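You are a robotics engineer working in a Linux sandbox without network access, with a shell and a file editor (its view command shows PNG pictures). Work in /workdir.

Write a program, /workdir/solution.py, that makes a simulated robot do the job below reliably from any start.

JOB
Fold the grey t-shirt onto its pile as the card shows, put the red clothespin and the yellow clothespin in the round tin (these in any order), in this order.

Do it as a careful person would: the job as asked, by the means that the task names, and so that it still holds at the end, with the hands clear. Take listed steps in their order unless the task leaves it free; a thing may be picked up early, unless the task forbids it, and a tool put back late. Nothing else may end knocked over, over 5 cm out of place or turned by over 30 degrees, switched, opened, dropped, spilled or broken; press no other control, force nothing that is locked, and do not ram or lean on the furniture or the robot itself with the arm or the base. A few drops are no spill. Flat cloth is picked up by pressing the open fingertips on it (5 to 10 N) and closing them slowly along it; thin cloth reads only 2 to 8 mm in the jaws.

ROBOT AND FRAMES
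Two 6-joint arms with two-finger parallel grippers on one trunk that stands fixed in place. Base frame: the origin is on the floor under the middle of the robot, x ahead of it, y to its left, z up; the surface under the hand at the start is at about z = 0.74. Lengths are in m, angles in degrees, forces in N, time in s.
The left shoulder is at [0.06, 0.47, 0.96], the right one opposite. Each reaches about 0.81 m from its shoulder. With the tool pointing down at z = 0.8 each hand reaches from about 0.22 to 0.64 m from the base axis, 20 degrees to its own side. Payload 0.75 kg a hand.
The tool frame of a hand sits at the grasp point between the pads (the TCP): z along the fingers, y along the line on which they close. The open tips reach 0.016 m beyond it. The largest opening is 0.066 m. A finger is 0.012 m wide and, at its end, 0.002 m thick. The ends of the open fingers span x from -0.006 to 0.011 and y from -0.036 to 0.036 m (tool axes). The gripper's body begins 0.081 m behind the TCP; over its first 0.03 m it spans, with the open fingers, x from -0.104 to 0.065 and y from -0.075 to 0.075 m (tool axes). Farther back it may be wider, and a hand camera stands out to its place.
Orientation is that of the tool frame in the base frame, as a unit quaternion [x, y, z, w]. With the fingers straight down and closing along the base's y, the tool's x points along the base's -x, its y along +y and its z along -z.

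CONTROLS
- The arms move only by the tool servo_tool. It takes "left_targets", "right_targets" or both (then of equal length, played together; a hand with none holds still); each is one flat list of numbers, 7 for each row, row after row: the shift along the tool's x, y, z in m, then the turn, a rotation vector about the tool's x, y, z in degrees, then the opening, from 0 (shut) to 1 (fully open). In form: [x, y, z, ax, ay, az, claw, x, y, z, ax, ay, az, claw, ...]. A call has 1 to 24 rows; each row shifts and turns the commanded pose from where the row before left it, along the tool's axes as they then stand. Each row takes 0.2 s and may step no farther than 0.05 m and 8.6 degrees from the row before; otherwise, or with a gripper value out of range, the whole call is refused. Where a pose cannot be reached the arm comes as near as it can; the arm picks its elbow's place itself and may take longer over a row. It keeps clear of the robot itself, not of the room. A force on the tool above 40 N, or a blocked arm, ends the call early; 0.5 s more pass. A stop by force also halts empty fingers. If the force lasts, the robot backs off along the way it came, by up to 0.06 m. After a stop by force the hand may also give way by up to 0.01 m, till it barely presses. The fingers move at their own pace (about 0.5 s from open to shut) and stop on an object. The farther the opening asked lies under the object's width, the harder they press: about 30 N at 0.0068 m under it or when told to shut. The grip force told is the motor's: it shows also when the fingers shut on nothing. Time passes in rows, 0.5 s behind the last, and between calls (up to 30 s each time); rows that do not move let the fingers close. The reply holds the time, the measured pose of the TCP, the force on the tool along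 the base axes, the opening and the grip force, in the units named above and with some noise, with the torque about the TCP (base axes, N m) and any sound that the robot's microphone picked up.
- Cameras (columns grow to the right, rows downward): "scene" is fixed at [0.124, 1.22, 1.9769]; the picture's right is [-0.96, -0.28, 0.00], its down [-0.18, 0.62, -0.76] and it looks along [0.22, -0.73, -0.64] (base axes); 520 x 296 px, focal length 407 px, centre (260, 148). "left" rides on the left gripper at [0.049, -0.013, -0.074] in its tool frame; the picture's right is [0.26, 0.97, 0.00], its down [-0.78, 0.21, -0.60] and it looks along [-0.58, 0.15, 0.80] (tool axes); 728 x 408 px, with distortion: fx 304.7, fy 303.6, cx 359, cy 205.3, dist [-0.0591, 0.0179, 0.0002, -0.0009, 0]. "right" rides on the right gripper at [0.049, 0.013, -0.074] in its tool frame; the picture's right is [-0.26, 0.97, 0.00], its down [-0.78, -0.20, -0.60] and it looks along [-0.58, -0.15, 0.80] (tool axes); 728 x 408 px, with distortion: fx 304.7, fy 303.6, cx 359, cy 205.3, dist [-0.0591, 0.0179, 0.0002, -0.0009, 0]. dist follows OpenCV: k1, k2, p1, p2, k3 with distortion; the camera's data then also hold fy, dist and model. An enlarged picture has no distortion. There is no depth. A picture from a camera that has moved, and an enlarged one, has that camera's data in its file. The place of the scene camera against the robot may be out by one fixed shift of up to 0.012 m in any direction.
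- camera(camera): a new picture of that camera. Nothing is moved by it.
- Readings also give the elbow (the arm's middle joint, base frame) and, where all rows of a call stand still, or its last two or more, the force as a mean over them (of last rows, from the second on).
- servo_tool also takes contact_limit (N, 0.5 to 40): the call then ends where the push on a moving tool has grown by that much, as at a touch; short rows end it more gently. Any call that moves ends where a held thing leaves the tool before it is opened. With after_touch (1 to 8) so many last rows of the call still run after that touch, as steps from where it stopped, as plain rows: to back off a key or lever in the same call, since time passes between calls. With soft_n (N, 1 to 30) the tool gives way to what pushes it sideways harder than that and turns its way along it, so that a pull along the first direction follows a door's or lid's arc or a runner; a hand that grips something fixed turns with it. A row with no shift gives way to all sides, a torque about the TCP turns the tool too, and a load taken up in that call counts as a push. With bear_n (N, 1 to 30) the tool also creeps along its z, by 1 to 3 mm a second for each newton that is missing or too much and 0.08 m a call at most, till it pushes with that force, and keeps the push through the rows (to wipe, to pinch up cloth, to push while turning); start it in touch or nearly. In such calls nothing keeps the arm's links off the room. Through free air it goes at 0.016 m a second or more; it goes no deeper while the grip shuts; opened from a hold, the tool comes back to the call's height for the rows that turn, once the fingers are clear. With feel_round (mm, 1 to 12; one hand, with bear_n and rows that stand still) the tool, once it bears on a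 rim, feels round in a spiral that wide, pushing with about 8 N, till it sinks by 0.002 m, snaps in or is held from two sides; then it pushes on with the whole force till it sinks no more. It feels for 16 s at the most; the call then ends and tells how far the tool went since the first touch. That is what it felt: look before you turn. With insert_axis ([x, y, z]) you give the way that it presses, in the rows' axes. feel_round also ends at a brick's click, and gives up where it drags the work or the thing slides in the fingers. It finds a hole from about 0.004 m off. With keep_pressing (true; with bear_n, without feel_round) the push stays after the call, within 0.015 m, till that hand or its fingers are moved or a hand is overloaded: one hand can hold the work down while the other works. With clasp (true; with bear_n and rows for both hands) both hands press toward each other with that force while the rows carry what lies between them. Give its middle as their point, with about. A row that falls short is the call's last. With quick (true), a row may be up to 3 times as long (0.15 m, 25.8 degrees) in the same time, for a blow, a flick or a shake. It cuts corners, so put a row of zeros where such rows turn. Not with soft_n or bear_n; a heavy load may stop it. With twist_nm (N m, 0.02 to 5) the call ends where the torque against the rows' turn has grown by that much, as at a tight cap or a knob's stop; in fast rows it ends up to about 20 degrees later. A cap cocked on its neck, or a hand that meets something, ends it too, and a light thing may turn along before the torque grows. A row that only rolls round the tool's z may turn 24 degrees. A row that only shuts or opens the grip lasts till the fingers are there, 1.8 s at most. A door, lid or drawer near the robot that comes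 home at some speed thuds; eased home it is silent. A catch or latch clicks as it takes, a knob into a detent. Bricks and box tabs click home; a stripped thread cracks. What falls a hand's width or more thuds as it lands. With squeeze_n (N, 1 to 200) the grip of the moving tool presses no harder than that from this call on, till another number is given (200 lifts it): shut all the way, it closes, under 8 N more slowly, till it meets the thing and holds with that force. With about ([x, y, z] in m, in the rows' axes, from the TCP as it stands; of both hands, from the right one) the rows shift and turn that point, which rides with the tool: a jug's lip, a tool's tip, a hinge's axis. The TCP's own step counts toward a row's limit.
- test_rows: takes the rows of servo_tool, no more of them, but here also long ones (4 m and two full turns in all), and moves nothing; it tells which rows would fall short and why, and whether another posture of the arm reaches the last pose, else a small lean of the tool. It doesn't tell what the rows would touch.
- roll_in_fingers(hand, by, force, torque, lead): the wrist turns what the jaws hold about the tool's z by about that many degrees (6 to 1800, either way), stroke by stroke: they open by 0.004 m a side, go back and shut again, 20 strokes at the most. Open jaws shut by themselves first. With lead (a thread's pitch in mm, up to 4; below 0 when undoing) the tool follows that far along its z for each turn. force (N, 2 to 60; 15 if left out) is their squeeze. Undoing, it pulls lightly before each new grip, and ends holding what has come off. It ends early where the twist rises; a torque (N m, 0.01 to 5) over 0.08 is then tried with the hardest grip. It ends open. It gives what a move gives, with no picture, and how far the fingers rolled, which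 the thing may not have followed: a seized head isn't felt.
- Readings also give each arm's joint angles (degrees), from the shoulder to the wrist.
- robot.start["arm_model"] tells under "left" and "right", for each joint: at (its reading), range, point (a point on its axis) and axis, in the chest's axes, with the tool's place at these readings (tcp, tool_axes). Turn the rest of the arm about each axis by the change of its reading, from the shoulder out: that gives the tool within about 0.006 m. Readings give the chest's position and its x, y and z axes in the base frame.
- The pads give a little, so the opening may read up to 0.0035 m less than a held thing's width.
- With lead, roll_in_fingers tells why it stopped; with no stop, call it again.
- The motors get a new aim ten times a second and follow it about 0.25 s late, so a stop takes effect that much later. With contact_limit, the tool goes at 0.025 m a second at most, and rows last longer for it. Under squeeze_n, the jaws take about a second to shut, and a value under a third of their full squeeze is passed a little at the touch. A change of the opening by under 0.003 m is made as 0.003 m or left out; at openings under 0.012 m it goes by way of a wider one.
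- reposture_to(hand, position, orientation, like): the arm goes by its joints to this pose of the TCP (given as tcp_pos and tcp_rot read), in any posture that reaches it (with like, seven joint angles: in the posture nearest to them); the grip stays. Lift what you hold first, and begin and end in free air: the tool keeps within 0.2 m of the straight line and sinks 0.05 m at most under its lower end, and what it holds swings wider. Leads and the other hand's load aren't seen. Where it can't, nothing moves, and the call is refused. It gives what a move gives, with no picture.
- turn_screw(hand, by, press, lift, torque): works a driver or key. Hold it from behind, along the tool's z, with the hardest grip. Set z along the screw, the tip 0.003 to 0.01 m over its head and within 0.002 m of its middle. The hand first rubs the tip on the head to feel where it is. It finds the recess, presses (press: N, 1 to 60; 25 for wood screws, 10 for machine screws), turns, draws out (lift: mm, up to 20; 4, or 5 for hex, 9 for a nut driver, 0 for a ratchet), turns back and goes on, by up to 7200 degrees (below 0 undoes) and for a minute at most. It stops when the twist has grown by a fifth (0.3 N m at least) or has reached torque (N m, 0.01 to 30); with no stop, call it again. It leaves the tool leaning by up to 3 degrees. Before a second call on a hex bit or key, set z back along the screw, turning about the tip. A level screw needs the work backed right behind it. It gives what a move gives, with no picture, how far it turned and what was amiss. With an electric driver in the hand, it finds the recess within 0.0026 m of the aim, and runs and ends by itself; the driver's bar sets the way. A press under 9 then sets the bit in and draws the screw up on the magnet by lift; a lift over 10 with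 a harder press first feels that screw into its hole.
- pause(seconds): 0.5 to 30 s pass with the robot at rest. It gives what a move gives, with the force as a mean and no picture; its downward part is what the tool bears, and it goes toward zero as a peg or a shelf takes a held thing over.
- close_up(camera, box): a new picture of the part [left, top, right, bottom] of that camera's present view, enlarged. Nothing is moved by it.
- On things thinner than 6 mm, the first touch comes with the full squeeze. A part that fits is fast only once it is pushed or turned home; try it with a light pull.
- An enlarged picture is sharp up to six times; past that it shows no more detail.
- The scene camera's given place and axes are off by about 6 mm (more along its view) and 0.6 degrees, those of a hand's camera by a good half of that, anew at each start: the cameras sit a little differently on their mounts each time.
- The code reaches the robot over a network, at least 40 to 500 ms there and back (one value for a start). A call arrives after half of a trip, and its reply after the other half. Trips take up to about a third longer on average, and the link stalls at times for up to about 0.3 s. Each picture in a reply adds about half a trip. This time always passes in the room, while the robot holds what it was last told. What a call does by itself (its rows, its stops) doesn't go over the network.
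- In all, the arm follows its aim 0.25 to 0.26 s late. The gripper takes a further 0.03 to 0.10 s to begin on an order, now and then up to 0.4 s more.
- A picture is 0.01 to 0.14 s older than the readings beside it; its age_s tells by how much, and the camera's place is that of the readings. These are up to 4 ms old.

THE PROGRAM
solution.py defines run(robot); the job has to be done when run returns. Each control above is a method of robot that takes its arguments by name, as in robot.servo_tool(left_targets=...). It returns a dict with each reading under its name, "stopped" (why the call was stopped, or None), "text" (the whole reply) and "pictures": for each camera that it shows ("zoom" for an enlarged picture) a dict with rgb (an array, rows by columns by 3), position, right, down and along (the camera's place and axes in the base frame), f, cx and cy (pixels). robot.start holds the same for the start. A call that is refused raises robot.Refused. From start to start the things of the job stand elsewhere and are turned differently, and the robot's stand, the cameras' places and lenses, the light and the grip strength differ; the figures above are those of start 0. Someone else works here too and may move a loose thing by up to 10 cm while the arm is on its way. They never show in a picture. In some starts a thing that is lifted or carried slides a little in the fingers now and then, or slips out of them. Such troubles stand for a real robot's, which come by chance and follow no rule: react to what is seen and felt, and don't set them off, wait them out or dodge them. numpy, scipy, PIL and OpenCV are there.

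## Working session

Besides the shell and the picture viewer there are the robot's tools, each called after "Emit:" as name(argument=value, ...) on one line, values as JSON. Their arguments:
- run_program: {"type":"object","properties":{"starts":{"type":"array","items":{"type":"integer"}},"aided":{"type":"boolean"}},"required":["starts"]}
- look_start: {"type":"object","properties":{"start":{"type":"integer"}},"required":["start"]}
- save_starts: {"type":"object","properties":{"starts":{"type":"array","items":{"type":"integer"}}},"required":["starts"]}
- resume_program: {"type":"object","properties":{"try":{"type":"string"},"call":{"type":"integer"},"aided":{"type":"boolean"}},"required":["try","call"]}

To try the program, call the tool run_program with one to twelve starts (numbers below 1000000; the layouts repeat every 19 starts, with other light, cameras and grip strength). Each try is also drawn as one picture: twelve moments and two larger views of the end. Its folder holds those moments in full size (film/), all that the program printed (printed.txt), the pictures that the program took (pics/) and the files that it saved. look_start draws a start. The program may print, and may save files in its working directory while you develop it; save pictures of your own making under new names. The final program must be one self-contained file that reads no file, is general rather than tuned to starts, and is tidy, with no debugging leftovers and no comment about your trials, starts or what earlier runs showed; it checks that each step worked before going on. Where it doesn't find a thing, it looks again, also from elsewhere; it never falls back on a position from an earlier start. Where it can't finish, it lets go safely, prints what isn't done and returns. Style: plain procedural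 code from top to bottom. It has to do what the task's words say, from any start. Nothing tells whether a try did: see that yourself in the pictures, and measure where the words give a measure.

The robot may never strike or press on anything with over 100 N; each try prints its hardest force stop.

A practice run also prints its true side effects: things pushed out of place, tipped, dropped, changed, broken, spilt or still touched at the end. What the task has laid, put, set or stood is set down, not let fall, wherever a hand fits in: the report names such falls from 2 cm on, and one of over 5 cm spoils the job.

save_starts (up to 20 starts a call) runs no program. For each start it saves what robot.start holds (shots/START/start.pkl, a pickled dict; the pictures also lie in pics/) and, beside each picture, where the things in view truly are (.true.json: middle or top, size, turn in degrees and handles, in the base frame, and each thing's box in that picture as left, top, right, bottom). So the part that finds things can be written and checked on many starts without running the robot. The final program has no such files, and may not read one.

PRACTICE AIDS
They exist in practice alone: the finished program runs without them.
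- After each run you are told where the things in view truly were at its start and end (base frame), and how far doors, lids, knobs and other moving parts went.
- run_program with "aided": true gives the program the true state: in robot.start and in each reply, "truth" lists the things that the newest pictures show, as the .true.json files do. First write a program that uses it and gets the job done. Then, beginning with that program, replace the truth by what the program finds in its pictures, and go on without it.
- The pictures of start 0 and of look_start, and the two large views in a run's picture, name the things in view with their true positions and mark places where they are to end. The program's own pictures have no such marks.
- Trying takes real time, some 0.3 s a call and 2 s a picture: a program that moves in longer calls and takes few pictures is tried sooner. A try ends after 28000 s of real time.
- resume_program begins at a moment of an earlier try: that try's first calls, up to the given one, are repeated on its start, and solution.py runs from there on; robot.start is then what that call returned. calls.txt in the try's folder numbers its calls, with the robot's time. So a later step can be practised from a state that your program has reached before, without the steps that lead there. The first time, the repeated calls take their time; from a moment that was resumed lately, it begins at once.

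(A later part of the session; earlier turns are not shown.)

```bash
cd /workdir; cat src/a_core.py src/b_see.py
```

```text
import itertools

import cv2
import numpy as np
from scipy.spatial.transform import Rotation

HANDS = ("left", "right")
SIDE = {"left": 1, "right": -1}
SHOULDER = {"left": np.array([0.06, 0.47, 0.96]), "right": np.array([0.06, -0.47, 0.96])}
TABLE = 0.74
UP = np.array([0.0, 0.0, 1.0])

# What is known during one run: the robot, its last reply, the aims of the hands, the map.
S = {}


# ---------------------------------------------------------------- small geometry

def vec(*values):
    return np.array(values, float)


def at(xy, z):
    return vec(xy[0], xy[1], z)


def length(v):
    return float(np.linalg.norm(v))


def unit(v):
    return np.asarray(v, float) / max(length(v), 1e-9)


def heading(v):
    return float(np.degrees(np.arctan2(v[1], v[0])))


def toward(degrees):
    return vec(np.cos(np.radians(degrees)), np.sin(np.radians(degrees)))


def across(v):
    return vec(-v[1], v[0])


def wrap(degrees, period=360):
    return (degrees + period / 2) % period - period / 2


def spin(axis, degrees):
    """Rotation about the x, y or z axis (0, 1, 2)."""
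    c, s = np.cos(np.radians(degrees)), np.sin(np.radians(degrees))
    j, k = (axis + 1) % 3, (axis + 2) % 3
    R = np.eye(3)
    R[j, j], R[j, k], R[k, j], R[k, k] = c, -s, s, c
    return R


def tipped(R, degrees, azimuth):
    """R with a downward tool leaned so that its fingers point more toward the azimuth."""
    return spin(2, azimuth) @ spin(1, -degrees) @ spin(2, -azimuth) @ R


def tool(closing, lean=0.0, azimuth=0.0):
    """Tool pointing down, closing along the given heading, then leaned toward the azimuth."""
    return tipped(spin(2, closing - 90) @ np.diag([-1.0, 1.0, -1.0]), lean, azimuth)


def turn_between(R1, R2):
    return Rotation.from_matrix(R1.T @ R2).as_rotvec(degrees=True)


# ---------------------------------------------------------------- the arms

UPPER_ARM, FOREARM, HAND = vec(0.06, 0.0, 0.3), 0.3, 0.2
FLANGE = np.array([[0.0, 0.0, 1.0], [0.0, 1.0, 0.0], [-1.0, 0.0, 0.0]])
MIRROR = vec(-1, 1, 1, -1, 1, -1)
LOWEST_JOINTS = vec(-150, -85, 22, -110, 8, -170)
HIGHEST_JOINTS = vec(150, 68.5, 165, 110, 123, 170)


def chain(hand, q):
    """Elbow, wrist, TCP and tool axes for waist, shoulder, elbow, roll, pitch and roll angles."""
    R = spin(2, q[0])
    elbow = SHOULDER[hand] + R @ spin(1, q[1]) @ UPPER_ARM
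    R = R @ spin(1, q[1] + q[2] - 90)
    wrist = elbow + FOREARM * R[:, 0]
    R = R @ spin(0, q[3]) @ spin(1, q[4])
    return elbow, wrist, wrist + HAND * R[:, 0], R @ spin(0, q[5]) @ FLANGE


def pose_of(hand, q):
    return chain(hand, q)[2:]


def joints_for(hand, p, R):
    """Joint angles of the elbow-up posture for a pose, or None beyond the arm's length."""
    w = p - HAND * R[:, 2] - SHOULDER[hand]
    d, a, b = length(w), length(UPPER_ARM), FOREARM
    if not 0.02 < d < a + b - 1e-4:
        return None
    crank = np.arctan2(UPPER_ARM[0], UPPER_ARM[2])
    shoulder = np.arctan2(length(w[:2]), w[2]) - np.arccos((a * a + d * d - b * b) / (2 * a * d)) - crank
    elbow = np.pi - np.arccos((a * a + b * b - d * d) / (2 * a * b)) + crank
    M = (spin(2, heading(w)) @ spin(1, np.degrees(shoulder + elbow) - 90)).T @ R @ FLANGE.T
    return np.degrees([np.arctan2(w[1], w[0]), shoulder, elbow, np.arctan2(M[1, 0], -M[2, 0]),
                       np.arccos(np.clip(M[0, 0], -1, 1)), np.arctan2(M[0, 1], M[0, 2])])


def read_joints(hand, reply):
    q = np.delete(reply[hand + "_joint angles"], 2)
    return q * MIRROR if hand == "left" else q


def reaches(hand, p, R):
    q = joints_for(hand, p, R)
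    if q is None:
        return False
    q = q - S["errors"][hand][:6]
    return bool(np.all(q >= LOWEST_JOINTS) and np.all(q <= HIGHEST_JOINTS))


def clears_stand(p, R):
    """Whether the gripper's body stays off the robot's own stand."""
    x, _, z = p - 0.11 * R[:, 2]
    return p[0] > 0.21 and x > 0.255 - 0.65 * (z - 0.87)


def other(hand):
    return HANDS[hand == "left"]


def bearing(hand, p):
    return heading(np.asarray(p[:2]) - SHOULDER[hand][:2])


def within_reach(hand, p, R):
    """The pose itself, or else with the least outward lean, or else drawn in toward the shoulder."""
    inward = unit(SHOULDER[hand] + 0.1 * UP - p)
    for short in np.arange(0, 0.3, 0.004):
        for lean in range(0, 100, 1 if short == 0 else 3):
            pose = p + short * inward, tipped(R, lean, bearing(hand, p))
            if pose[0][2] + (0.07 if pose[1][2, 2] > -0.62 else 1) < TABLE + 0.14:
                break
            if reaches(hand, *pose):
                return pose
    return None


def where(hand):
    """The true pose of the TCP: the readings, corrected by the calibration."""
    reply = S["reply"]
    read = np.array(reply[hand + "_tcp_pos"]), Rotation.from_quat(reply[hand + "_tcp_rot"]).as_matrix()
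    q = read_joints(hand, reply)
    (p0, R0), (p1, R1) = pose_of(hand, q), pose_of(hand, q + S["errors"][hand][:6])
    return read[0] + p1 - p0, R1 @ R0.T @ read[1]


def fingertips(p, R):
    return p + R @ vec(0.0025, 0, 0.016)


def tcp_for(tips, R):
    return tips - R @ vec(0.0025, 0, 0.016)


def call(name, **arguments):
    reply = getattr(S["robot"], name)(**arguments)
    if "left_tcp_pos" in reply:
        S["reply"] = reply
    return reply


def take_stock(hand):
    """Go on from where the hand is measured to be."""
    reply = S["reply"]
    S["sent"][hand] = np.array(reply[hand + "_tcp_pos"]), Rotation.from_quat(reply[hand + "_tcp_rot"]).as_matrix()
    S["aim"][hand] = (*where(hand), S["aim"][hand][2])


def turning(hand, start, end, count):
    """The tool's axes between two poses: a small turn is made directly, a large one as the joints go."""
    q0, q1 = joints_for(hand, *start[:2]), joints_for(hand, *end[:2])
    turn, shares = turn_between(start[1], end[1]), np.linspace(0, 1, count + 1)
    if q0 is None or q1 is None or (length(turn) < 45 and np.abs(q1 - q0).max() < 150):
        return start[1] @ Rotation.from_rotvec(np.outer(shares, turn), degrees=True).as_matrix()
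    return [pose_of(hand, q0 + f * (q1 - q0))[1] for f in shares]


def plan_leg(hand, start, end, count):
    """Poses along a straight line."""
    poses = []
    for f, R in zip(np.arange(1, count + 1) / count, turning(hand, start, end, count)[1:]):
        pose = within_reach(hand, start[0] + f * (end[0] - start[0]), R) or (poses[-1] if poses else start)[:2]
        poses.append((*pose, start[2] + f * (end[2] - start[2])))
    return poses


def as_sent(hand, pose):
    q = joints_for(hand, *pose[:2])
    return pose[:2] if q is None else pose_of(hand, q - S["errors"][hand][:6])


def move(*way, **options):
    """Move through waypoints {hand: (position, axes, opening)}; None keeps a value.

    A waypoint may also give "rows" (at least so many) or "step" (m per row at most).
    Returns False if the robot ended the move early.
    """
    hands = [h for h in HANDS if any(h in w for w in way)]
    if not hands:
        return True
    aim, sent = dict(S["aim"]), dict(S["sent"])
    rows = []
    for w in way:
        ends, count = {}, w.get("rows", 1)
        for h in hands:
            p, R, grip = [old if new is None else new for old, new in zip(aim[h], w.get(h, (None,) * 3))]
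            ends[h] = (*(within_reach(h, p, R) or aim[h][:2]), grip)
            axes = turning(h, aim[h], ends[h], 6)
            count = max(count, length(ends[h][0] - aim[h][0]) / w.get("step", 0.046),
                        6 * max(length(turn_between(a, b)) for a, b in zip(axes, axes[1:])) / 8.2)
        for poses in zip(*[plan_leg(h, aim[h], ends[h], int(np.ceil(count - 1e-6))) for h in hands]):
            goal = {h: as_sent(h, pose) for h, pose in zip(hands, poses)}
            shift = {h: goal[h][0] - sent[h][0] for h in hands}
            turn = {h: turn_between(sent[h][1], goal[h][1]) for h in hands}
            parts = int(max(max(length(shift[h]) / 0.0495, length(turn[h]) / 8.55) for h in hands)) + 1
            for _ in range(parts):
                row = {}
                for h, pose in zip(hands, poses):
                    p, R = sent[h]
                    sent[h] = p + shift[h] / parts, R @ Rotation.from_rotvec(turn[h] / parts, degrees=True).as_matrix()
                    row[h] = [*(R.T @ shift[h] / parts), *(turn[h] / parts), np.clip(pose[2], 0, 1)], sent[h], pose
                rows.append(row)
        aim.update(ends)
    for batch in np.array_split(rows, -(-len(rows) // 24)):
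        targets = {h + "_targets": [float(v) for row in batch for v in row[h][0]] for h in hands}
        reply = call("servo_tool", **targets, **options)
        for h in hands:
            _, S["sent"][h], S["aim"][h] = batch[-1][h]
        if reply["stopped"] or "out of reach" in reply["text"]:
            for h in hands:
                take_stock(h)
            return False
    return True


def lag(hand):
    """How far the hand has come to rest short of its aim."""
    return S["aim"][hand][0] - where(hand)[0]


def posture(hand, q, grip=1.0):
    """Waypoint for joint angles that are given for the left arm."""
    return (*pose_of(hand, vec(*q) * (1 if hand == "left" else MIRROR)), grip)


# ---------------------------------------------------------------- cameras

# The open fingers in a picture of the left hand's camera; the right one sees them mirrored.
FINGERS = ([(0, 85), (290, 80), (292, 140), (157, 408), (0, 408)],
           [(425, 175), (450, 130), (660, 226), (728, 236), (728, 408), (460, 408)])
# Likely size of each error: six joint offsets (degrees), the camera's turn (degrees) and shift (m).
ERROR_SIZE = vec(1.5, 1.0, 1.0, 3, 3, 3, 0.3, 0.3, 0.3, 0.0025, 0.0025, 0.0025)


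def photograph(hand):
    picture = call("camera", camera=hand)["pictures"][hand]
    clear = np.zeros(picture["rgb"].shape[:2], np.uint8)
    clear[3:-3, 3:-3] = 1
    cv2.fillPoly(clear, [np.array(finger) for finger in FINGERS], 0)
    return {"hand": hand, "picture": picture, "joints": read_joints(hand, S["reply"]),
            "clear": clear if hand == "left" else clear[:, ::-1].copy(), "other": where(other(hand))}


def camera_pose(view, errors):
    """True place and axes (as columns: right, down, along) of the camera that took a view."""
    picture, hand, q = view["picture"], view["hand"], view["joints"]
    (p0, R0), (p1, R1) = pose_of(hand, q), pose_of(hand, q + errors[:6])
    axes = R1 @ R0.T @ np.array([picture["right"], picture["down"], picture["along"]]).T
    axes = axes @ spin(0, errors[6]) @ spin(1, errors[7]) @ spin(2, errors[8])
    return p1 + R1 @ R0.T @ (np.array(picture["position"]) - p0) + axes @ errors[9:12], axes


def pixels_of(view, points):
    """Where points of the base frame show in a view, and the camera's place."""
    picture = view["picture"]
    place, axes = camera_pose(view, S["errors"][view["hand"]])
    d = (points - place) @ axes
    x, y = np.moveaxis(d[..., :2] / np.maximum(d[..., 2:], 1e-3), -1, 0)
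    r2 = np.minimum(x * x + y * y, 3.0)
    k1, k2, p1, p2, k3 = picture["dist"]
    gain = 1 + r2 * (k1 + r2 * (k2 + r2 * k3))
    u = picture["cx"] + picture["f"] * (x * gain + 2 * p1 * x * y + p2 * (r2 + 2 * x * x))
    v = picture["cy"] + picture["fy"] * (y * gain + 2 * p2 * x * y + p1 * (r2 + 2 * y * y))
    return np.where((r2 < 3.0)[..., None], np.stack([u, v], -1) - 0.5, -1e4).astype(np.float32), place


def features(view):
    """Rays (in the camera's axes) and descriptors of the distinctive spots of a view."""
    picture = view["picture"]
    grey = cv2.cvtColor(picture["rgb"], cv2.COLOR_RGB2GRAY)
    spots, marks = cv2.SIFT_create(1200, contrastThreshold=0.015).detectAndCompute(grey, view["clear"])
    if len(spots) < 3:
        return np.zeros((3, 3)), np.zeros((3, 128), np.float32)
    K = np.array([[picture["f"], 0, picture["cx"]], [0, picture["fy"], picture["cy"]], [0, 0, 1]])
    flat = cv2.undistortPoints(np.array([[s.pt] for s in spots]) + 0.25, K, vec(*picture["dist"]))[:, 0]
    rays = np.c_[flat, np.ones(len(flat))]
    return rays / np.linalg.norm(rays, axis=1)[:, None], np.sqrt(marks / marks.sum(1, keepdims=True))


def calibrate(views):
    """Find the joint and camera errors for which the rays to the same spots meet. Returns how many do."""
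    found = [features(view) for view in views]
    pairs = []
    for i, j in itertools.combinations(range(len(views)), 2):
        alike = found[i][1] @ found[j][1].T
        best = alike.argmax(1)
        second, first = np.sqrt(np.maximum(2 - 2 * np.sort(alike, 1)[:, -2:], 0)).T
        for n in np.flatnonzero((first < 0.75 * second) & (alike.argmax(0)[best] == np.arange(len(best)))):
            pairs.append([i, j, *found[i][0][n], *found[j][0][best[n]]])
    if len(pairs) < 50:
        return 0
    pairs = np.array(pairs)
    i, j = pairs[:, :2].astype(int).T

    def misses(x):
        errors = dict(zip(HANDS, x.reshape(2, -1) * ERROR_SIZE))
        places, axes = map(np.array, zip(*[camera_pose(view, errors[view["hand"]]) for view in views]))
        a, b = np.einsum("nij,nj->ni", axes[i], pairs[:, 2:5]), np.einsum("nij,nj->ni", axes[j], pairs[:, 5:8])
        base = places[j] - places[i]
        spread = (np.cross(a, base) ** 2).sum(1) + (np.cross(b, base) ** 2).sum(1)
        return views[0]["picture"]["f"] * (np.cross(a, b) * base).sum(1) / np.sqrt(spread + 1e-12)

    x = np.zeros(2 * len(ERROR_SIZE))
    for scale in (25, 20, 15, 12, 8, 6, 4, 3, 2, 1.5, 1, 1, 0.8, 0.8, 0.8):
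        miss = misses(x)
        slope = np.array([misses(x + 1e-4 * e) - miss for e in np.eye(len(x))]).T / 1e-4
        weight = 1 / (scale * (1 + (miss / scale) ** 2)) ** 2
        x -= np.linalg.solve(slope.T @ (slope * weight[:, None]) + np.eye(len(x)), slope.T @ (weight * miss) + x)
    S["errors"] = dict(zip(HANDS, x.reshape(2, -1) * ERROR_SIZE))
    for hand in HANDS:
        q = joints_for(hand, *S["sent"][hand])
        S["aim"][hand] = (*pose_of(hand, q + S["errors"][hand][:6]), S["aim"][hand][2])
    return int(np.sum(np.abs(misses(x)) < 1.5))


def begin(robot):
    S.clear()
    S.update(robot=robot, reply=robot.start, sent={}, closing={}, aim={h: (None, None, 1.0) for h in HANDS},
             errors={h: np.zeros(len(ERROR_SIZE)) for h in HANDS})
    for hand in HANDS:
        take_stock(hand)
# ---------------------------------------------------------------- looking at the table

# Postures of the left arm (the right one mirrors them) for the first look round.
SURVEY = [(-42, 27, 73, 0, 82, 0), (-40, 15, 85, 10, 70, 40), (-40, -1, 66, 24, 112, 39),
          (-36, -24, 74, -24, 112, -29), (-30, 0, 100, -35, 75, -60), (-15, 6, 43, -55, 107, -100),
          (20, -22, 60, -25, 110, -90), (0, -17, 31, 0, 98, -160), (-32, 1, 33, -9, 90, -160),
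          (-28, -4, 42, -48, 112, -101)]
OVERVIEW = SURVEY[-1]
ASIDE = (10, *OVERVIEW[1:])
TIN_RADIUS, TIN_RIM = 0.055, TABLE + 0.05
PINS = ("red", "yellow")
SIZE = {"tin": TIN_RADIUS, "red": 0.037, "yellow": 0.037}
GRIPPER = np.array([*itertools.product((-0.11, 0.08), (-0.08, 0.08), (-0.07, -0.2)), (0, 0, 0.016)])
# Charts are top views: rows run along x, columns along y.
CELL = 0.002
CORNER = vec(0.1, -0.9)
GRID = np.stack(np.meshgrid(np.arange(0.1, 0.9, CELL), np.arange(-0.9, 0.64, CELL), indexing="ij"), -1)


def cell_of(xy):
    """Column and row of points, as OpenCV wants them."""
    return np.round((np.asarray(xy)[..., :2] - CORNER) / CELL).astype(np.int32)[..., ::-1]


def disc(radius):
    size = 2 * int(round(radius / CELL)) + 1
    return cv2.getStructuringElement(cv2.MORPH_ELLIPSE, (size, size))


def grown(mask, margin):
    """The mask widened by a margin, or narrowed by a negative one."""
    change = cv2.dilate if margin > 0 else cv2.erode
    return change(mask.astype(np.uint8), disc(abs(margin))) > 0


def blobs(mask):
    """The connected parts of a mask, largest first."""
    count, labels, stats, _ = cv2.connectedComponentsWithStats(mask.astype(np.uint8))
    return [labels == n for n in sorted(range(1, count), key=lambda n: -stats[n, 4])[:12]]


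def area(mask):
    return mask.sum() * CELL * CELL


def filled(mask):
    outlines, _ = cv2.findContours(mask.astype(np.uint8), cv2.RETR_EXTERNAL, cv2.CHAIN_APPROX_NONE)
    return cv2.drawContours(np.zeros(mask.shape, np.uint8), outlines, -1, 1, -1) > 0


def outline(mask):
    outlines, _ = cv2.findContours(mask.astype(np.uint8), cv2.RETR_EXTERNAL, cv2.CHAIN_APPROX_NONE)
    return CORNER + CELL * max(outlines, key=len)[:, 0, ::-1]


def patch(corners):
    return cv2.fillPoly(np.zeros(GRID.shape[:2], np.uint8), [cell_of(corners)], 1) > 0


def spot_of(xy, radius):
    return np.linalg.norm(GRID - xy, axis=2) < radius


def clearance(mask):
    """For each spot, how far it is from the mask."""
    return CELL * cv2.distanceTransform((~mask).astype(np.uint8), cv2.DIST_L2, 5)


def value_at(image, xy):
    column, row = np.moveaxis(cell_of(xy), -1, 0)
    return image[row.clip(0, image.shape[0] - 1), column.clip(0, image.shape[1] - 1)]


def hidden_by_hand(view, place, z):
    """The part of the level z that the other hand hides from a camera above it."""
    p, R = view["other"]
    corners = p + GRIPPER @ R.T
    if corners[:, 2].max() > place[2] - 0.1:
        return np.zeros(GRID.shape[:2], bool)
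    shadow = place + (corners - place) * (place[2] - z) / (place[2] - corners[:, 2:])
    return patch(cv2.convexHull(shadow[:, :2].astype(np.float32))[:, 0])


def chart(view, z):
    """A view laid onto the level z: its colours against the wood's, what it covers, how steeply."""
    points = np.dstack([GRID, np.full(GRID.shape[:2], z)])
    pixels, place = pixels_of(view, points)
    rgb = cv2.GaussianBlur(view["picture"]["rgb"].astype(np.float32), (0, 0), 0.6) + 3
    rgb = cv2.remap(rgb, pixels, None, cv2.INTER_LINEAR, borderValue=(3, 3, 3))
    seen = (cv2.remap(view["clear"], pixels, None, cv2.INTER_NEAREST) > 0) & ~hidden_by_hand(view, place, z)
    slant = np.linalg.norm(GRID - place[:2], axis=2) / (place[2] - z)
    if "wood" not in view:
        warm = seen & (rgb[..., 0] > 1.3 * rgb[..., 2]) & (rgb[..., 0] > 90) & S.get("table", GRID[..., 0] > 0.25)
        view["wood"] = np.median(rgb[warm], axis=0) if warm.sum() > 500 else vec(180, 150, 106)
    red, green, blue = np.moveaxis(np.log(rgb / view["wood"]), -1, 0)
    return {"seen": seen & (slant < 2.2), "slant": slant, "rgb": rgb, "light": green, "warm": red - blue,
            "yellow": (green - blue > 0.42) & (red - green < 0.17) & (green > -1.0),
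            "red": (red - green > 0.45) & (red > -1.4)}


def merged(charts):
    """Each spot as the steepest view of it shows it."""
    best = np.argmin([np.where(c["seen"], c["slant"], 9) for c in charts], axis=0)
    rows, columns = np.indices(best.shape)
    return {key: np.array([c[key] for c in charts])[best, rows, columns] for key in charts[0]}


def is_wood(c):
    return c["seen"] & (c["warm"] > -0.27) & (c["light"] > -1.0) & ~c["yellow"] & ~c["red"]


def views_from(q, hands=HANDS):
    move({h: posture(h, q) for h in hands}, {"rows": 2})
    return [photograph(h) for h in hands]


def look(hands=HANDS):
    return views_from(OVERVIEW, hands)


def watching(hand, xy, distance):
    """Waypoint from which the hand's camera sees a place on the table as steeply as it can."""
    azimuth = bearing(hand, xy)
    for lean in range(-10, 70, 4):
        R = tool(azimuth + 90, lean, azimuth)
        p = at(xy, TABLE) - R @ (distance * vec(-0.34, 0, 0.94) + vec(0.049, 0, -0.074))
        if reaches(hand, p, R):
            break
    return p, R, 1.0


def look_at(hand, xy, distance):
    p, R, grip = watching(hand, xy, distance)
    move({hand: (p, R, grip)}, {"rows": 2})
    return [photograph(hand)]


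def wood_share(views, z):
    """For each spot of the level z, the share of the views in which it shows wood (-1 if unseen)."""
    charts = [chart(view, z) for view in views]
    seen = np.sum([c["seen"] for c in charts], axis=0)
    return np.where(seen > 0, np.sum([is_wood(c) for c in charts], axis=0) / np.maximum(seen, 1), -1)


def find_pin(views, colour):
    """Middle and heading of a clothespin that lies on the table, from the steepest view of it."""
    found, free = [], grown(S["table"], 0.02) & ~grown(S["pile"]["mask"], 0.016)
    for view in views:
        c = chart(view, TABLE + 0.007)
        for blob in blobs(grown(grown(c[colour] & c["seen"] & free, 0.004), -0.004)):
            points = GRID[blob]
            if len(points) < 50:
                break
            along = np.linalg.svd(points - points.mean(0), full_matrices=False)[2]
            low, high = (points @ along.T).min(0), (points @ along.T).max(0)
            ring = grown(blob, 0.016) & ~grown(blob, 0.008)
            if 0.055 < high[0] - low[0] < 0.09 and high[1] - low[1] < 0.035 and c["seen"][ring].all() \
                    and is_wood(c)[ring].mean() > 0.5:
                found.append((c["slant"][blob].mean(), (low + high) / 2 @ along, heading(along[0])))
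    return min(found, key=lambda f: f[0])[1:] if found else None


def find_tin(views):
    """Middle of the tin: at the height of its rim it is a disc of metal with wood all round."""
    share = wood_share(views, TIN_RIM)
    metal, wood = ((share >= 0) & (share < 0.4)).astype(np.float32), (share > 0.4).astype(np.float32)
    steps = np.arange(-36, 37) * CELL
    radius = np.hypot(*np.meshgrid(steps, steps))

    def mean_over(image, inner, outer):
        ring = ((radius >= inner) & (radius <= outer)).astype(np.float32)
        return cv2.filter2D(image.astype(np.float32), -1, ring / ring.sum())

    score = (mean_over(metal, 0, 0.04) + mean_over(metal, 0.04, TIN_RADIUS - 0.002)
             + mean_over(wood, TIN_RADIUS + 0.002, 0.07)) * (S["table"] & ~S["tall"] & ~S["pile"]["mask"])
    return GRID[score > score.max() - 0.01].mean(0) if score.max() > 2.6 else None


def find_thing(views, name):
    """Middle and heading of the tin or a clothespin, or None."""
    if name in PINS:
        return find_pin(views, name)
    middle = find_tin(views)
    return None if middle is None else (middle, 0.0)


def find_pile(views):
    """Footprint of the pile and the way its collars point; the print lies at the end away from them."""
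    share = wood_share(views, TABLE + 0.03)
    c = merged([chart(view, TABLE + 0.035) for view in views])
    solid = (((share >= 0) & (share < 0.35) & (c["light"] < -0.2)) | grown(c["yellow"], 0.004)) & S["table"]
    solid = filled(grown(grown(solid, 0.004), -0.004))
    best = None
    for core in blobs(grown(solid, -0.04)):
        blob = grown(core, 0.056) & solid
        _, size, angle = cv2.minAreaRect(GRID[blob].astype(np.float32))
        mark = blob & c["yellow"]
        square = area(blob) / (size[0] * size[1])
        if 0.03 < area(blob) < 0.08 and area(mark) > 0.002 and (best is None or square > best[0]):
            middle = GRID[blob].mean(0)
            rough = heading(middle - GRID[mark].mean(0))
            best = square, {"mask": blob, "middle": middle, "collar": toward(rough + wrap(angle - rough, 90))}
    return best[1] if best and best[0] > 0.8 else None


def map_table(views):
    """Note the table's edges and what stands on it for good. Returns False if the pile isn't found."""
    share = wood_share(views, TABLE)
    top = blobs(grown(share > 0.85, -0.012))[0]
    x, y = GRID[..., 0], GRID[..., 1]
    S["near"] = np.percentile(np.where(top, x, 9).min(0)[top.any(0)], 30) - 0.012
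    S["left"] = np.percentile(np.where(top, y, -9).max(1)[top.any(1)], 60) + 0.012
    S["right"] = np.percentile(np.where(top, y, 9).min(1)[top.any(1)], 25) - 0.012
    S["table"] = (x > S["near"]) & (y < S["left"]) & (y > S["right"])
    S["pile"] = find_pile(views)
    if S["pile"] is None:
        return False
    c = merged([chart(view, TABLE) for view in views])
    solid = S["table"] & (share >= 0) & (share < 0.3) & ~c["yellow"] & ~c["red"]
    white = grown(grown(solid & (c["light"] > -0.15), 0.008), -0.02)
    S["tall"] = np.any([grown(blob, 0.02) for blob in blobs(white) if GRID[blob][:, 0].max() > 0.7] + [x > 9], axis=0)
    # The middle of the place where the shirt is folded, with its collar to the left.
    S["spot"] = vec(max(0.37, S["near"] + 0.112), min(0.04, S["left"] - 0.25))
    return True


def find_shirt(views, z=TABLE + 0.004):
    """Mask of the shirt that is being worked on, and of its print; None if it isn't seen."""
    c = merged([chart(view, z) for view in views])
    free = S["table"] & ~S["tall"] & ~grown(S["pile"]["mask"], 0.012)
    for name, (middle, _) in S["things"].items():
        free &= ~spot_of(middle, SIZE[name] + 0.012)
    cloth = c["seen"] & free & (((c["warm"] < -0.27) & (c["light"] < 0.1)) | c["yellow"])
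    parts = blobs(grown(grown(filled(grown(grown(cloth, 0.004), -0.004)), -0.006), 0.006))
    if not parts or area(parts[0]) < 0.008:
        return None
    return {"mask": parts[0], "print": grown(parts[0], -0.006) & c["yellow"], "chart": c}


def see_shirt(*hands, aside=None):
    """Look at the shirt with these hands' cameras."""
    move({**{h: posture(h, OVERVIEW) for h in hands}, **({aside: posture(aside, ASIDE)} if aside else {})}, {"rows": 1})
    return find_shirt([photograph(h) for h in hands])


# The outline of a flat t-shirt: so far to the right of its middle line, so far up from its hem.
NECK, SHOULDER_SEAM, SLEEVE_TIP, HEM_CORNER = (0.06, 0.455), (0.162, 0.405), (0.262, 0.31), (0.17, 0.0)
HALF = np.array([(0.0, 0.445), NECK, SHOULDER_SEAM, SLEEVE_TIP, (0.205, 0.235), (0.17, 0.255), HEM_CORNER])
PATTERN = np.vstack([HALF, HALF[:0:-1] * (-1, 1)])


def on_pattern(fit, points):
    """Where points of the pattern lie on the table."""
    return fit["hem"] + np.asarray(points) @ np.array([-across(fit["up"]), fit["up"]])


def fit_pattern(shirt, collars, beyond):
    """Match the pattern to the part of the shirt beyond an x, with its collar toward one of the headings.

    Gives the middle of the hem, the way up to the collar, and the mean gap between the outlines.
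    """
    valid = shirt["chart"]["seen"] & (GRID[..., 0] > beyond)
    weight = (valid * (2 * shirt["mask"] - 1)).astype(np.float32)[::2, 200::2]
    fits = []
    for collar in collars:
        up = toward(collar)
        corners = on_pattern({"hem": -0.23 * up, "up": up}, PATTERN)[:, ::-1] / (2 * CELL) + 75
        stencil = cv2.fillPoly(np.zeros((151, 151), np.uint8), [np.round(8 * corners).astype(np.int32)], 1, shift=3)
        score = cv2.filter2D(weight, -1, stencil.astype(np.float32), borderType=cv2.BORDER_CONSTANT)
        _, best, _, (column, row) = cv2.minMaxLoc(score)
        fits.append((best, collar, GRID[::2, 200::2][row, column] - 0.23 * up))
    best, collar, hem = max(fits, key=lambda fit: fit[0])
    edge = CELL * max(value_at(valid, outline(shirt["mask"])).sum(), 1)
    return {"hem": hem, "up": toward(collar), "gap": (np.sum(weight > 0) - best) * (2 * CELL) ** 2 / edge, "edge": edge}


def survey():
    """Look all round, calibrate arms and cameras, and find everything. Returns what is missing."""
    views = []
    for postures in (SURVEY, SURVEY[-2::-1]):
        views += [view for q in postures for view in views_from(q)]
        calibrate(views[-2 * len(SURVEY):])
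        missing = ["pile"]
        if map_table(views):
            found = {name: find_thing(views[4:], name) for name in SIZE}
            S["things"] = {name: place for name, place in found.items() if place is not None}
            heap = find_shirt(views[-4:])
            S["heap"] = heap and heap["mask"]
            missing = [name for name in SIZE if found[name] is None] + ["shirt"] * (heap is None)
        if not missing:
            break
    return missing
```

```bash
cd /workdir; cat src/c_things.py src/d_cloth.py
```

```text
# ---------------------------------------------------------------- the tin and the clothespins

WORK_AREA = np.array([(0.1, -0.31), (0.6, -0.31), (0.72, -0.22), (0.72, 0.16), (0.58, 0.26), (0.1, 0.29)])


def opening(hand):
    return S["reply"][hand + "_opening"]


def height(hand):
    return fingertips(*where(hand))[2] - TABLE


def span(hand, xy):
    """Level distance from a shoulder."""
    return np.linalg.norm(np.asarray(xy)[..., :2] - SHOULDER[hand][:2], axis=-1)


def tips_at(xy, above, R, grip=None):
    """Waypoint with the fingertips so far above a place on the table."""
    return tcp_for(at(xy, TABLE + above), R), R, grip


def rise(hands, above):
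    """Take the hands straight up till the fingertips are at least so high."""
    low = {h: (S["aim"][h][0] + (above - height(h)) * UP, None, None) for h in hands if height(h) < above - 0.02}
    if low:
        move(low)


def stand_back(hand):
    """Bring a hand out of the other one's way."""
    if SIDE[hand] * S["aim"][hand][0][1] < 0.36 or height(hand) < 0.12:
        rise([hand], 0.15)
        move({hand: (vec(0.3, 0.42 * SIDE[hand], 1.05), tool(90), 1.0)})


def obstacles(*ignored):
    blocked = ~S["table"] | S["tall"] | S["pile"]["mask"] | S["heap"]
    for name, (middle, _) in S["things"].items():
        if name not in ignored:
            blocked |= spot_of(middle, SIZE[name])
    return blocked


def look_for(name, hand):
    """Find a thing afresh: from close by, else from above, else from all round."""
    stand_back(other(hand))
    found = find_thing(look_at(hand, S["things"][name][0], 0.36), name)
    for postures in ([OVERVIEW], SURVEY[2:8]):
        if found is None:
            found = find_thing([view for q in postures for view in views_from(q)], name)
    if found is not None:
        S["things"][name] = found
    return found is not None


def plan_carry(name, goal, steepest=44):
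    """Hand, place of the grip against the thing's middle, and the tool's axes at both ends; or None.

    The tin is taken by its wall and keeps its heading; a clothespin is taken across its middle.
    """
    start, turn = S["things"][name]
    if name in PINS:
        grips = [(turn + side + off, 0) for side in (90, -90) for off in (0, -12, 12)]
        swings, above = sorted(range(-180, 180, 15), key=abs), 0.0
    else:
        grips = [(closing, side) for closing in range(0, 360, 12) for side in (1, -1)]
        swings, above = [0], 0.025
    for tilt, lean in itertools.product((0, 8, 14), sorted(range(-28, steepest + 1, 4), key=abs)):
        plans = []
        for hand, (closing, side) in itertools.product(HANDS, grips):
            R = tipped(tool(closing, lean, closing - 90), tilt, 180)
            offset = side * (TIN_RADIUS - 0.002) * toward(closing)
            first = tips_at(start + offset, above, R)[:2]
            if max(span(hand, start), span(hand, goal)) > 0.75 or not (reaches(hand, *first) and clears_stand(*first)):
                continue
            for swing in swings:
                last = tips_at(goal + offset, above, spin(2, swing) @ R)[:2]
                if reaches(hand, *last) and clears_stand(*last):
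                    rolls = joints_for(hand, *first)[5], joints_for(hand, *last)[5]
                    skew = abs(wrap(closing - turn - 90, 180)) if name in PINS else 0
                    cost = max(np.abs(rolls)) + abs(rolls[0] - rolls[1]) + 8 * skew + 200 * span(hand, goal)
                    plans.append((cost, hand, offset, R, last[1]))
                    break
        if plans:
            return min(plans, key=lambda plan: plan[0])[1:]
    return None


def lower_to(hand, xy, above, R, grip, rows=()):
    """Bring the fingertips down to a height over a place, making up for the arm's lag."""
    move({hand: tips_at(xy, above + 0.035, R)}, {hand: tips_at(xy, above + 0.02, R), "step": 0.015})
    p = tips_at(xy, above, R)[0] + np.clip(lag(hand), -0.012, 0.012)
    return move({hand: (p, R, None), "step": 0.01}, {"rows": 1}, {hand: (None, None, grip)}, *rows)


def carry(name, goal, plan, drop=0.0, over=0.02):
    """Take a thing to a place, so far over the table, and set it down. Returns False if it got lost."""
    hand, offset, first, last = plan
    start = S["things"][name][0]
    above = 0.003 if name in PINS else TIN_RIM - TABLE - 0.022
    move({hand: tips_at(start + offset, 0.13, first, 0.6)})
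    held = lower_to(hand, start + offset, above, first, 0.0) and (name not in PINS or opening(hand) > 0.006)
    if held:
        held = move({hand: tips_at(start + offset, above + over, first), "step": 0.02},
                    {hand: tips_at(goal + offset, above + over, last), "step": 0.03})
        held = held and (name not in PINS or opening(hand) > 0.006)
    if held:
        if over > 0.04:
            move({hand: tips_at(goal + offset + lag(hand)[:2], above + drop + 0.03, last), "step": 0.02})
        p = tips_at(goal + offset, above + drop, last)[0] + np.clip(lag(hand), -0.01, 0.01) * vec(1, 1, 0) - 0.004 * UP
        move({hand: (p, last, None), "step": 0.01}, {"rows": 2})
        S["things"][name] = goal, S["things"][name][1] + heading(last[:2, 1]) - heading(first[:2, 1])
    p, R, _ = S["aim"][hand]
    move({hand: (None, None, 0.42)}, {hand: (p - 0.07 * R[:, 2], R, None), "step": 0.025},
         {hand: (p - 0.07 * R[:, 2] + 0.08 * UP, R, 0.6)})
    return held


def way_to(name, goal, blocked):
    """The next place to take a thing to: the goal itself, or a corner or change of hands on the way."""
    start = S["things"][name][0]
    room = clearance(blocked)
    need = min(SIZE[name] + 0.015, value_at(room, start), value_at(room, goal)) - 0.003
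    open_places = (room > SIZE[name] + 0.01) & (GRID[..., 0] > 0.28) & ~spot_of(start, 0.08)
    stops = np.vstack([goal, GRID[::10, ::10][open_places[::10, ::10]]])
    shares = np.linspace(0, 1, 25)[:, None, None]
    detour = np.arange(len(stops)) > 0
    cost = 0.1 * detour
    for end in (start, goal):
        tight = np.maximum(need - value_at(room, end + shares * (stops - end)).min(0), 0)
        stretch = np.min([np.maximum(span(h, stops), span(h, end)) + 0.1 * np.maximum(span(h, stops) - 0.6, 0) * detour
                          for h in HANDS], axis=0)
        cost = cost + np.linalg.norm(stops - end, axis=1) + (50 if name == "tin" else 0.5) * tight
        cost = cost + 2 * np.maximum(stretch - 0.6, 0) * np.where(detour, 1.5, 1) + 50 * np.maximum(stretch - 0.715, 0)
    return stops[np.argmin(cost)]


def nearer_hand(*places):
    return min(HANDS, key=lambda h: max(span(h, xy) for xy in places))


def bring(name, goal, near_enough=0.025):
    """Move a thing over the table to a place, leg by leg, looking at it before and after each."""
    hand = nearer_hand(S["things"][name][0], goal)
    for _ in range(6):
        if not look_for(name, hand):
            return False
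        start = S["things"][name][0]
        if length(goal - start) < near_enough:
            return True
        blocked = obstacles(name)
        stop = way_to(name, goal, blocked)
        plan = plan_carry(name, stop)
        while plan is None and length(stop - start) > 0.03:
            stop = stop + 0.015 * unit(start - stop)
            plan = plan_carry(name, stop)
        if plan is None:
            return False
        hand = plan[0]
        stand_back(other(hand))
        line = start + np.linspace(0, 1, 25)[:, None] * (stop - start)
        free = name == "tin" or value_at(clearance(blocked & S["table"]), line).min() > 0.04
        carry(name, stop, plan, over=0.02 if free else 0.11)
    return False


def parking_place(name, taken, *ignored):
    """A place for a thing that is well clear of the area that the shirt needs."""
    start, size = S["things"][name][0], SIZE[name]
    places = GRID[::5, ::5][np.all(GRID[::5, ::5] > (0.28, -0.81), axis=2)]
    aside = value_at(clearance(taken), places) - size
    room = value_at(clearance(obstacles(name, *ignored) & S["table"]), places) - size
    edge = value_at(clearance(~S["table"]), places) - size
    stretch = np.min([span(h, places) for h in HANDS], axis=0)
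    direct = np.min([np.maximum(span(h, places), span(h, start)) for h in HANDS], axis=0) < 0.715
    score = (np.minimum(aside, 0.05) + 0.25 * np.minimum(aside, 0.1) + 2 * np.minimum(room, 0.03)
             + 4 * np.minimum(edge, 0.01) + 0.02 * direct + 0.015 * (places[:, 1] > 0.1)
             - 0.04 * np.linalg.norm(places - start, axis=1)
             - 0.3 * np.maximum(stretch - 0.62, 0) - 9 * np.maximum(stretch - 0.71, 0) - (stretch < 0.22))
    return places[np.argmax(score)]


def clear_work_area():
    """Put the clothespins and the tin aside, so that the shirt can be spread."""
    taken = patch(WORK_AREA + (0, S["spot"][1])) | S["pile"]["mask"] | S["tall"]
    home = S["things"]["tin"][0]
    place = parking_place("tin", taken, *PINS)
    corner = way_to("tin", place, obstacles("tin", *PINS))
    lane = cv2.polylines(np.zeros(taken.shape, np.uint8), [cell_of([home, corner, place])], False, 1) > 0
    for pin in sorted(PINS, key=lambda pin: -S["things"][pin][0][1]):
        bring(pin, parking_place(pin, taken | grown(lane, TIN_RADIUS - 0.02) | spot_of(place, TIN_RADIUS), "tin"))
    if look_for("tin", nearer_hand(home)):
        S["tin home"] = S["things"]["tin"][0]
        bring("tin", place, 0.02)


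def is_in_tin(pin):
    """Look down into the tin for a clothespin."""
    middle = S["things"]["tin"][0]
    hand = nearer_hand(middle)
    stand_back(other(hand))
    c = chart(look_at(hand, middle, 0.36)[0], TIN_RIM)
    return area(c[pin] & c["seen"] & spot_of(middle, TIN_RADIUS)) > 0.0001


def put_in_tin(pin, onto):
    """Set a clothespin down in the tin, on a floor so high; it changes hands on the way if need be."""
    for _ in range(5):
        if not look_for(pin, nearer_hand(S["things"][pin][0])):
            return is_in_tin(pin)
        plan = plan_carry(pin, S["things"]["tin"][0], steepest=28)
        if plan is None:
            bring(pin, handover_place(pin))
            continue
        if not look_for("tin", plan[0]) or not look_for(pin, plan[0]):
            continue
        plan = plan_carry(pin, S["things"]["tin"][0], steepest=28)
        if plan and carry(pin, S["things"]["tin"][0], plan, drop=onto, over=0.1) and is_in_tin(pin):
            return True
    return False


def handover_place(pin):
    """A free place for a clothespin from which the hand nearer to the tin can take it upright."""
    hand, start = nearer_hand(S["things"]["tin"][0]), S["things"][pin][0]
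    places = GRID[::5, ::5][GRID[::5, ::5, 0] > 0.29]
    room = value_at(clearance(obstacles(pin)), places)
    cost = np.maximum(span(hand, places), span(nearer_hand(start), places)) + 5 * np.maximum(0.08 - room, 0)
    return places[np.argmin(cost + (np.linalg.norm(places - start, axis=1) < 0.04))]
# ---------------------------------------------------------------- handling cloth

JOINT_STIFFNESS = vec(150, 150, 150, 50, 50, 50)


def pinch_axes(hand, xy, closing, slack):
    """Tool axes for a pinch: the closing line level and near a heading, the tool as upright as can be."""
    choices = []
    outward = xy + 0.008 * toward(bearing(hand, xy))
    for off, flip in itertools.product(range(-slack, slack + 1, 10), (0, 180)):
        turn = closing + off + flip
        for lean in sorted(range(-27, 40, 3), key=abs):
            R = tool(turn, lean, turn - 90)
            p = tips_at(outward, 0.0, R)[0]
            if reaches(hand, p, R) and clears_stand(tips_at(xy, -0.01, R)[0], R):
                choices.append((abs(lean) + 0.3 * abs(off) + 0.12 * abs(joints_for(hand, p, R)[5]), R))
                break
    return min(choices, key=lambda choice: choice[0])[1] if choices else None


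def pressing(hand, p, R, force):
    """The change of aim that makes the soft arm press its fingertips straight down."""
    q, step = joints_for(hand, p, R), 0.01
    slope = np.array([fingertips(*pose_of(hand, q + e)) - fingertips(p, R) for e in step * np.eye(6)]) / np.radians(step)
    give = slope.T @ (slope[:, 2] / JOINT_STIFFNESS)
    return -give / give[2] * np.clip(force * give[2], 0.002 * force, 0.004 * force)


def holds(*hands):
    return all(0.0012 < opening(h) < 0.02 for h in hands)


def try_pinch(grips, width, force, floor):
    axes = {h: pinch_axes(h, *grip) for h, grip in grips.items()}
    if any(R is None for R in axes.values()):
        return

    def level(above):
        return {h: tips_at(grips[h][0], floor + above, axes[h], width) for h in grips}

    way = [level(0.11)] if max(height(h) for h in grips) > floor + 0.07 else []
    if not move(*way, level(0.04), level(0.022)):
        return
    press = {}
    for h in grips:
        p = level(0.0)[h][0]
        press[h] = p + np.clip(lag(h), -0.012, 0.012) + pressing(h, p, axes[h], force)
        S["closing"][h] = heading(axes[h][:2, 1])
    lift = dict({h: (level(0.03)[h][0], None, 0.0) for h in grips}, rows=2)
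    if not move(dict({h: (press[h] + 0.002 * UP, None, None) for h in grips}, rows=3), {"rows": 1},
                dict({h: (press[h], None, 0.1) for h in grips}, rows=5), {h: (None, None, 0.0) for h in grips}, lift):
        move({h: (None, None, 0.0) for h in grips}, lift)


def pinch(grips, width=0.6, floor=0.0):
    """Press open fingertips on the cloth at {hand: (place, closing heading, slack)}, shut them slowly, lift a little."""
    for more, force in ((0.0, 6.0), (0.15, 8.0)):
        try_pinch(grips, min(width + more, 1.0), force, floor)
        grips = {h: grip for h, grip in grips.items() if not holds(h)}
        if not grips:
            return True
    return False


def held_at(hand, xy, above):
    return tips_at(xy, above, tool(S["closing"][hand]))


def tips_of(hand):
    return fingertips(*where(hand))[:2]


def let_go(*hands):
    """Open the fingers and take them up out of the cloth."""
    out = {h: S["aim"][h][0] - 0.035 * S["aim"][h][1][:, 2] for h in hands}
    move(dict({h: (S["aim"][h][0] + 0.002 * UP, None, 0.4) for h in hands}, rows=2),
         dict({h: (out[h], None, None) for h in hands}, rows=2), {h: (out[h] + 0.09 * UP, None, None) for h in hands})


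def put_down():
    """Lay whatever the hands still hold onto the middle of the table, and let go."""
    hands = [h for h in HANDS if holds(h)]
    if hands and max(height(h) for h in hands) > 0.08:
        move({h: held_at(h, (0.45, 0.1 * SIDE[h] * (len(hands) - 1)), 0.3) for h in hands},
             {h: held_at(h, (0.33, 0.1 * SIDE[h] * (len(hands) - 1)), 0.02) for h in hands})
    let_go(*[h for h in HANDS if opening(h) < 0.02 or height(h) < 0.08])


def just_inside(mask, point, inset=0.022):
    """A pinch a little way in from a point of the outline."""
    inward = unit(GRID[mask & spot_of(point, 0.05)].mean(0) - point)
    return point + inset * inward, heading(inward) + 90, 90


def outermost(mask, direction):
    points = outline(mask)
    return points[np.argmax(points @ toward(direction))]


def corner_near(shirt, fit, point, outward):
    """The corner of the outline that answers to a point of the pattern."""
    points, expected = outline(shirt["mask"]), on_pattern(fit, point)
    outward = unit(on_pattern(fit, outward) - fit["hem"])
    return points[np.argmax(points @ outward - 8 * np.sum((points - expected) ** 2, axis=1))]


def lay(middle, width, depths, end):
    """Hang the shirt between both hands and draw it over the table toward the robot, which spreads it.

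    It hangs down between the two depths; the hands end on the table at x = end.
    """
    def line(x, above):
        return {h: held_at(h, (x, middle + SIDE[h] * width / 2), above) for h in HANDS}

    knee = end + 1.35 * depths[0]
    return move(line(max(knee + 0.02, end + 1.1 * depths[1]), depths[1] + 0.03), {"rows": 2}) and holds(*HANDS) \
        and move(line(knee, depths[0]), line(end + 0.04, 0.045), dict(line(end, 0.015), rows=2)) and holds(*HANDS)


def turn_with_cloth(*hands):
    """The hands that have just taken hold are to turn as the line between the hands turns across the table."""
    for hand in hands:
        S["closing"][hand] += wrap(90 - heading(tips_of("left") - tips_of("right")))
```

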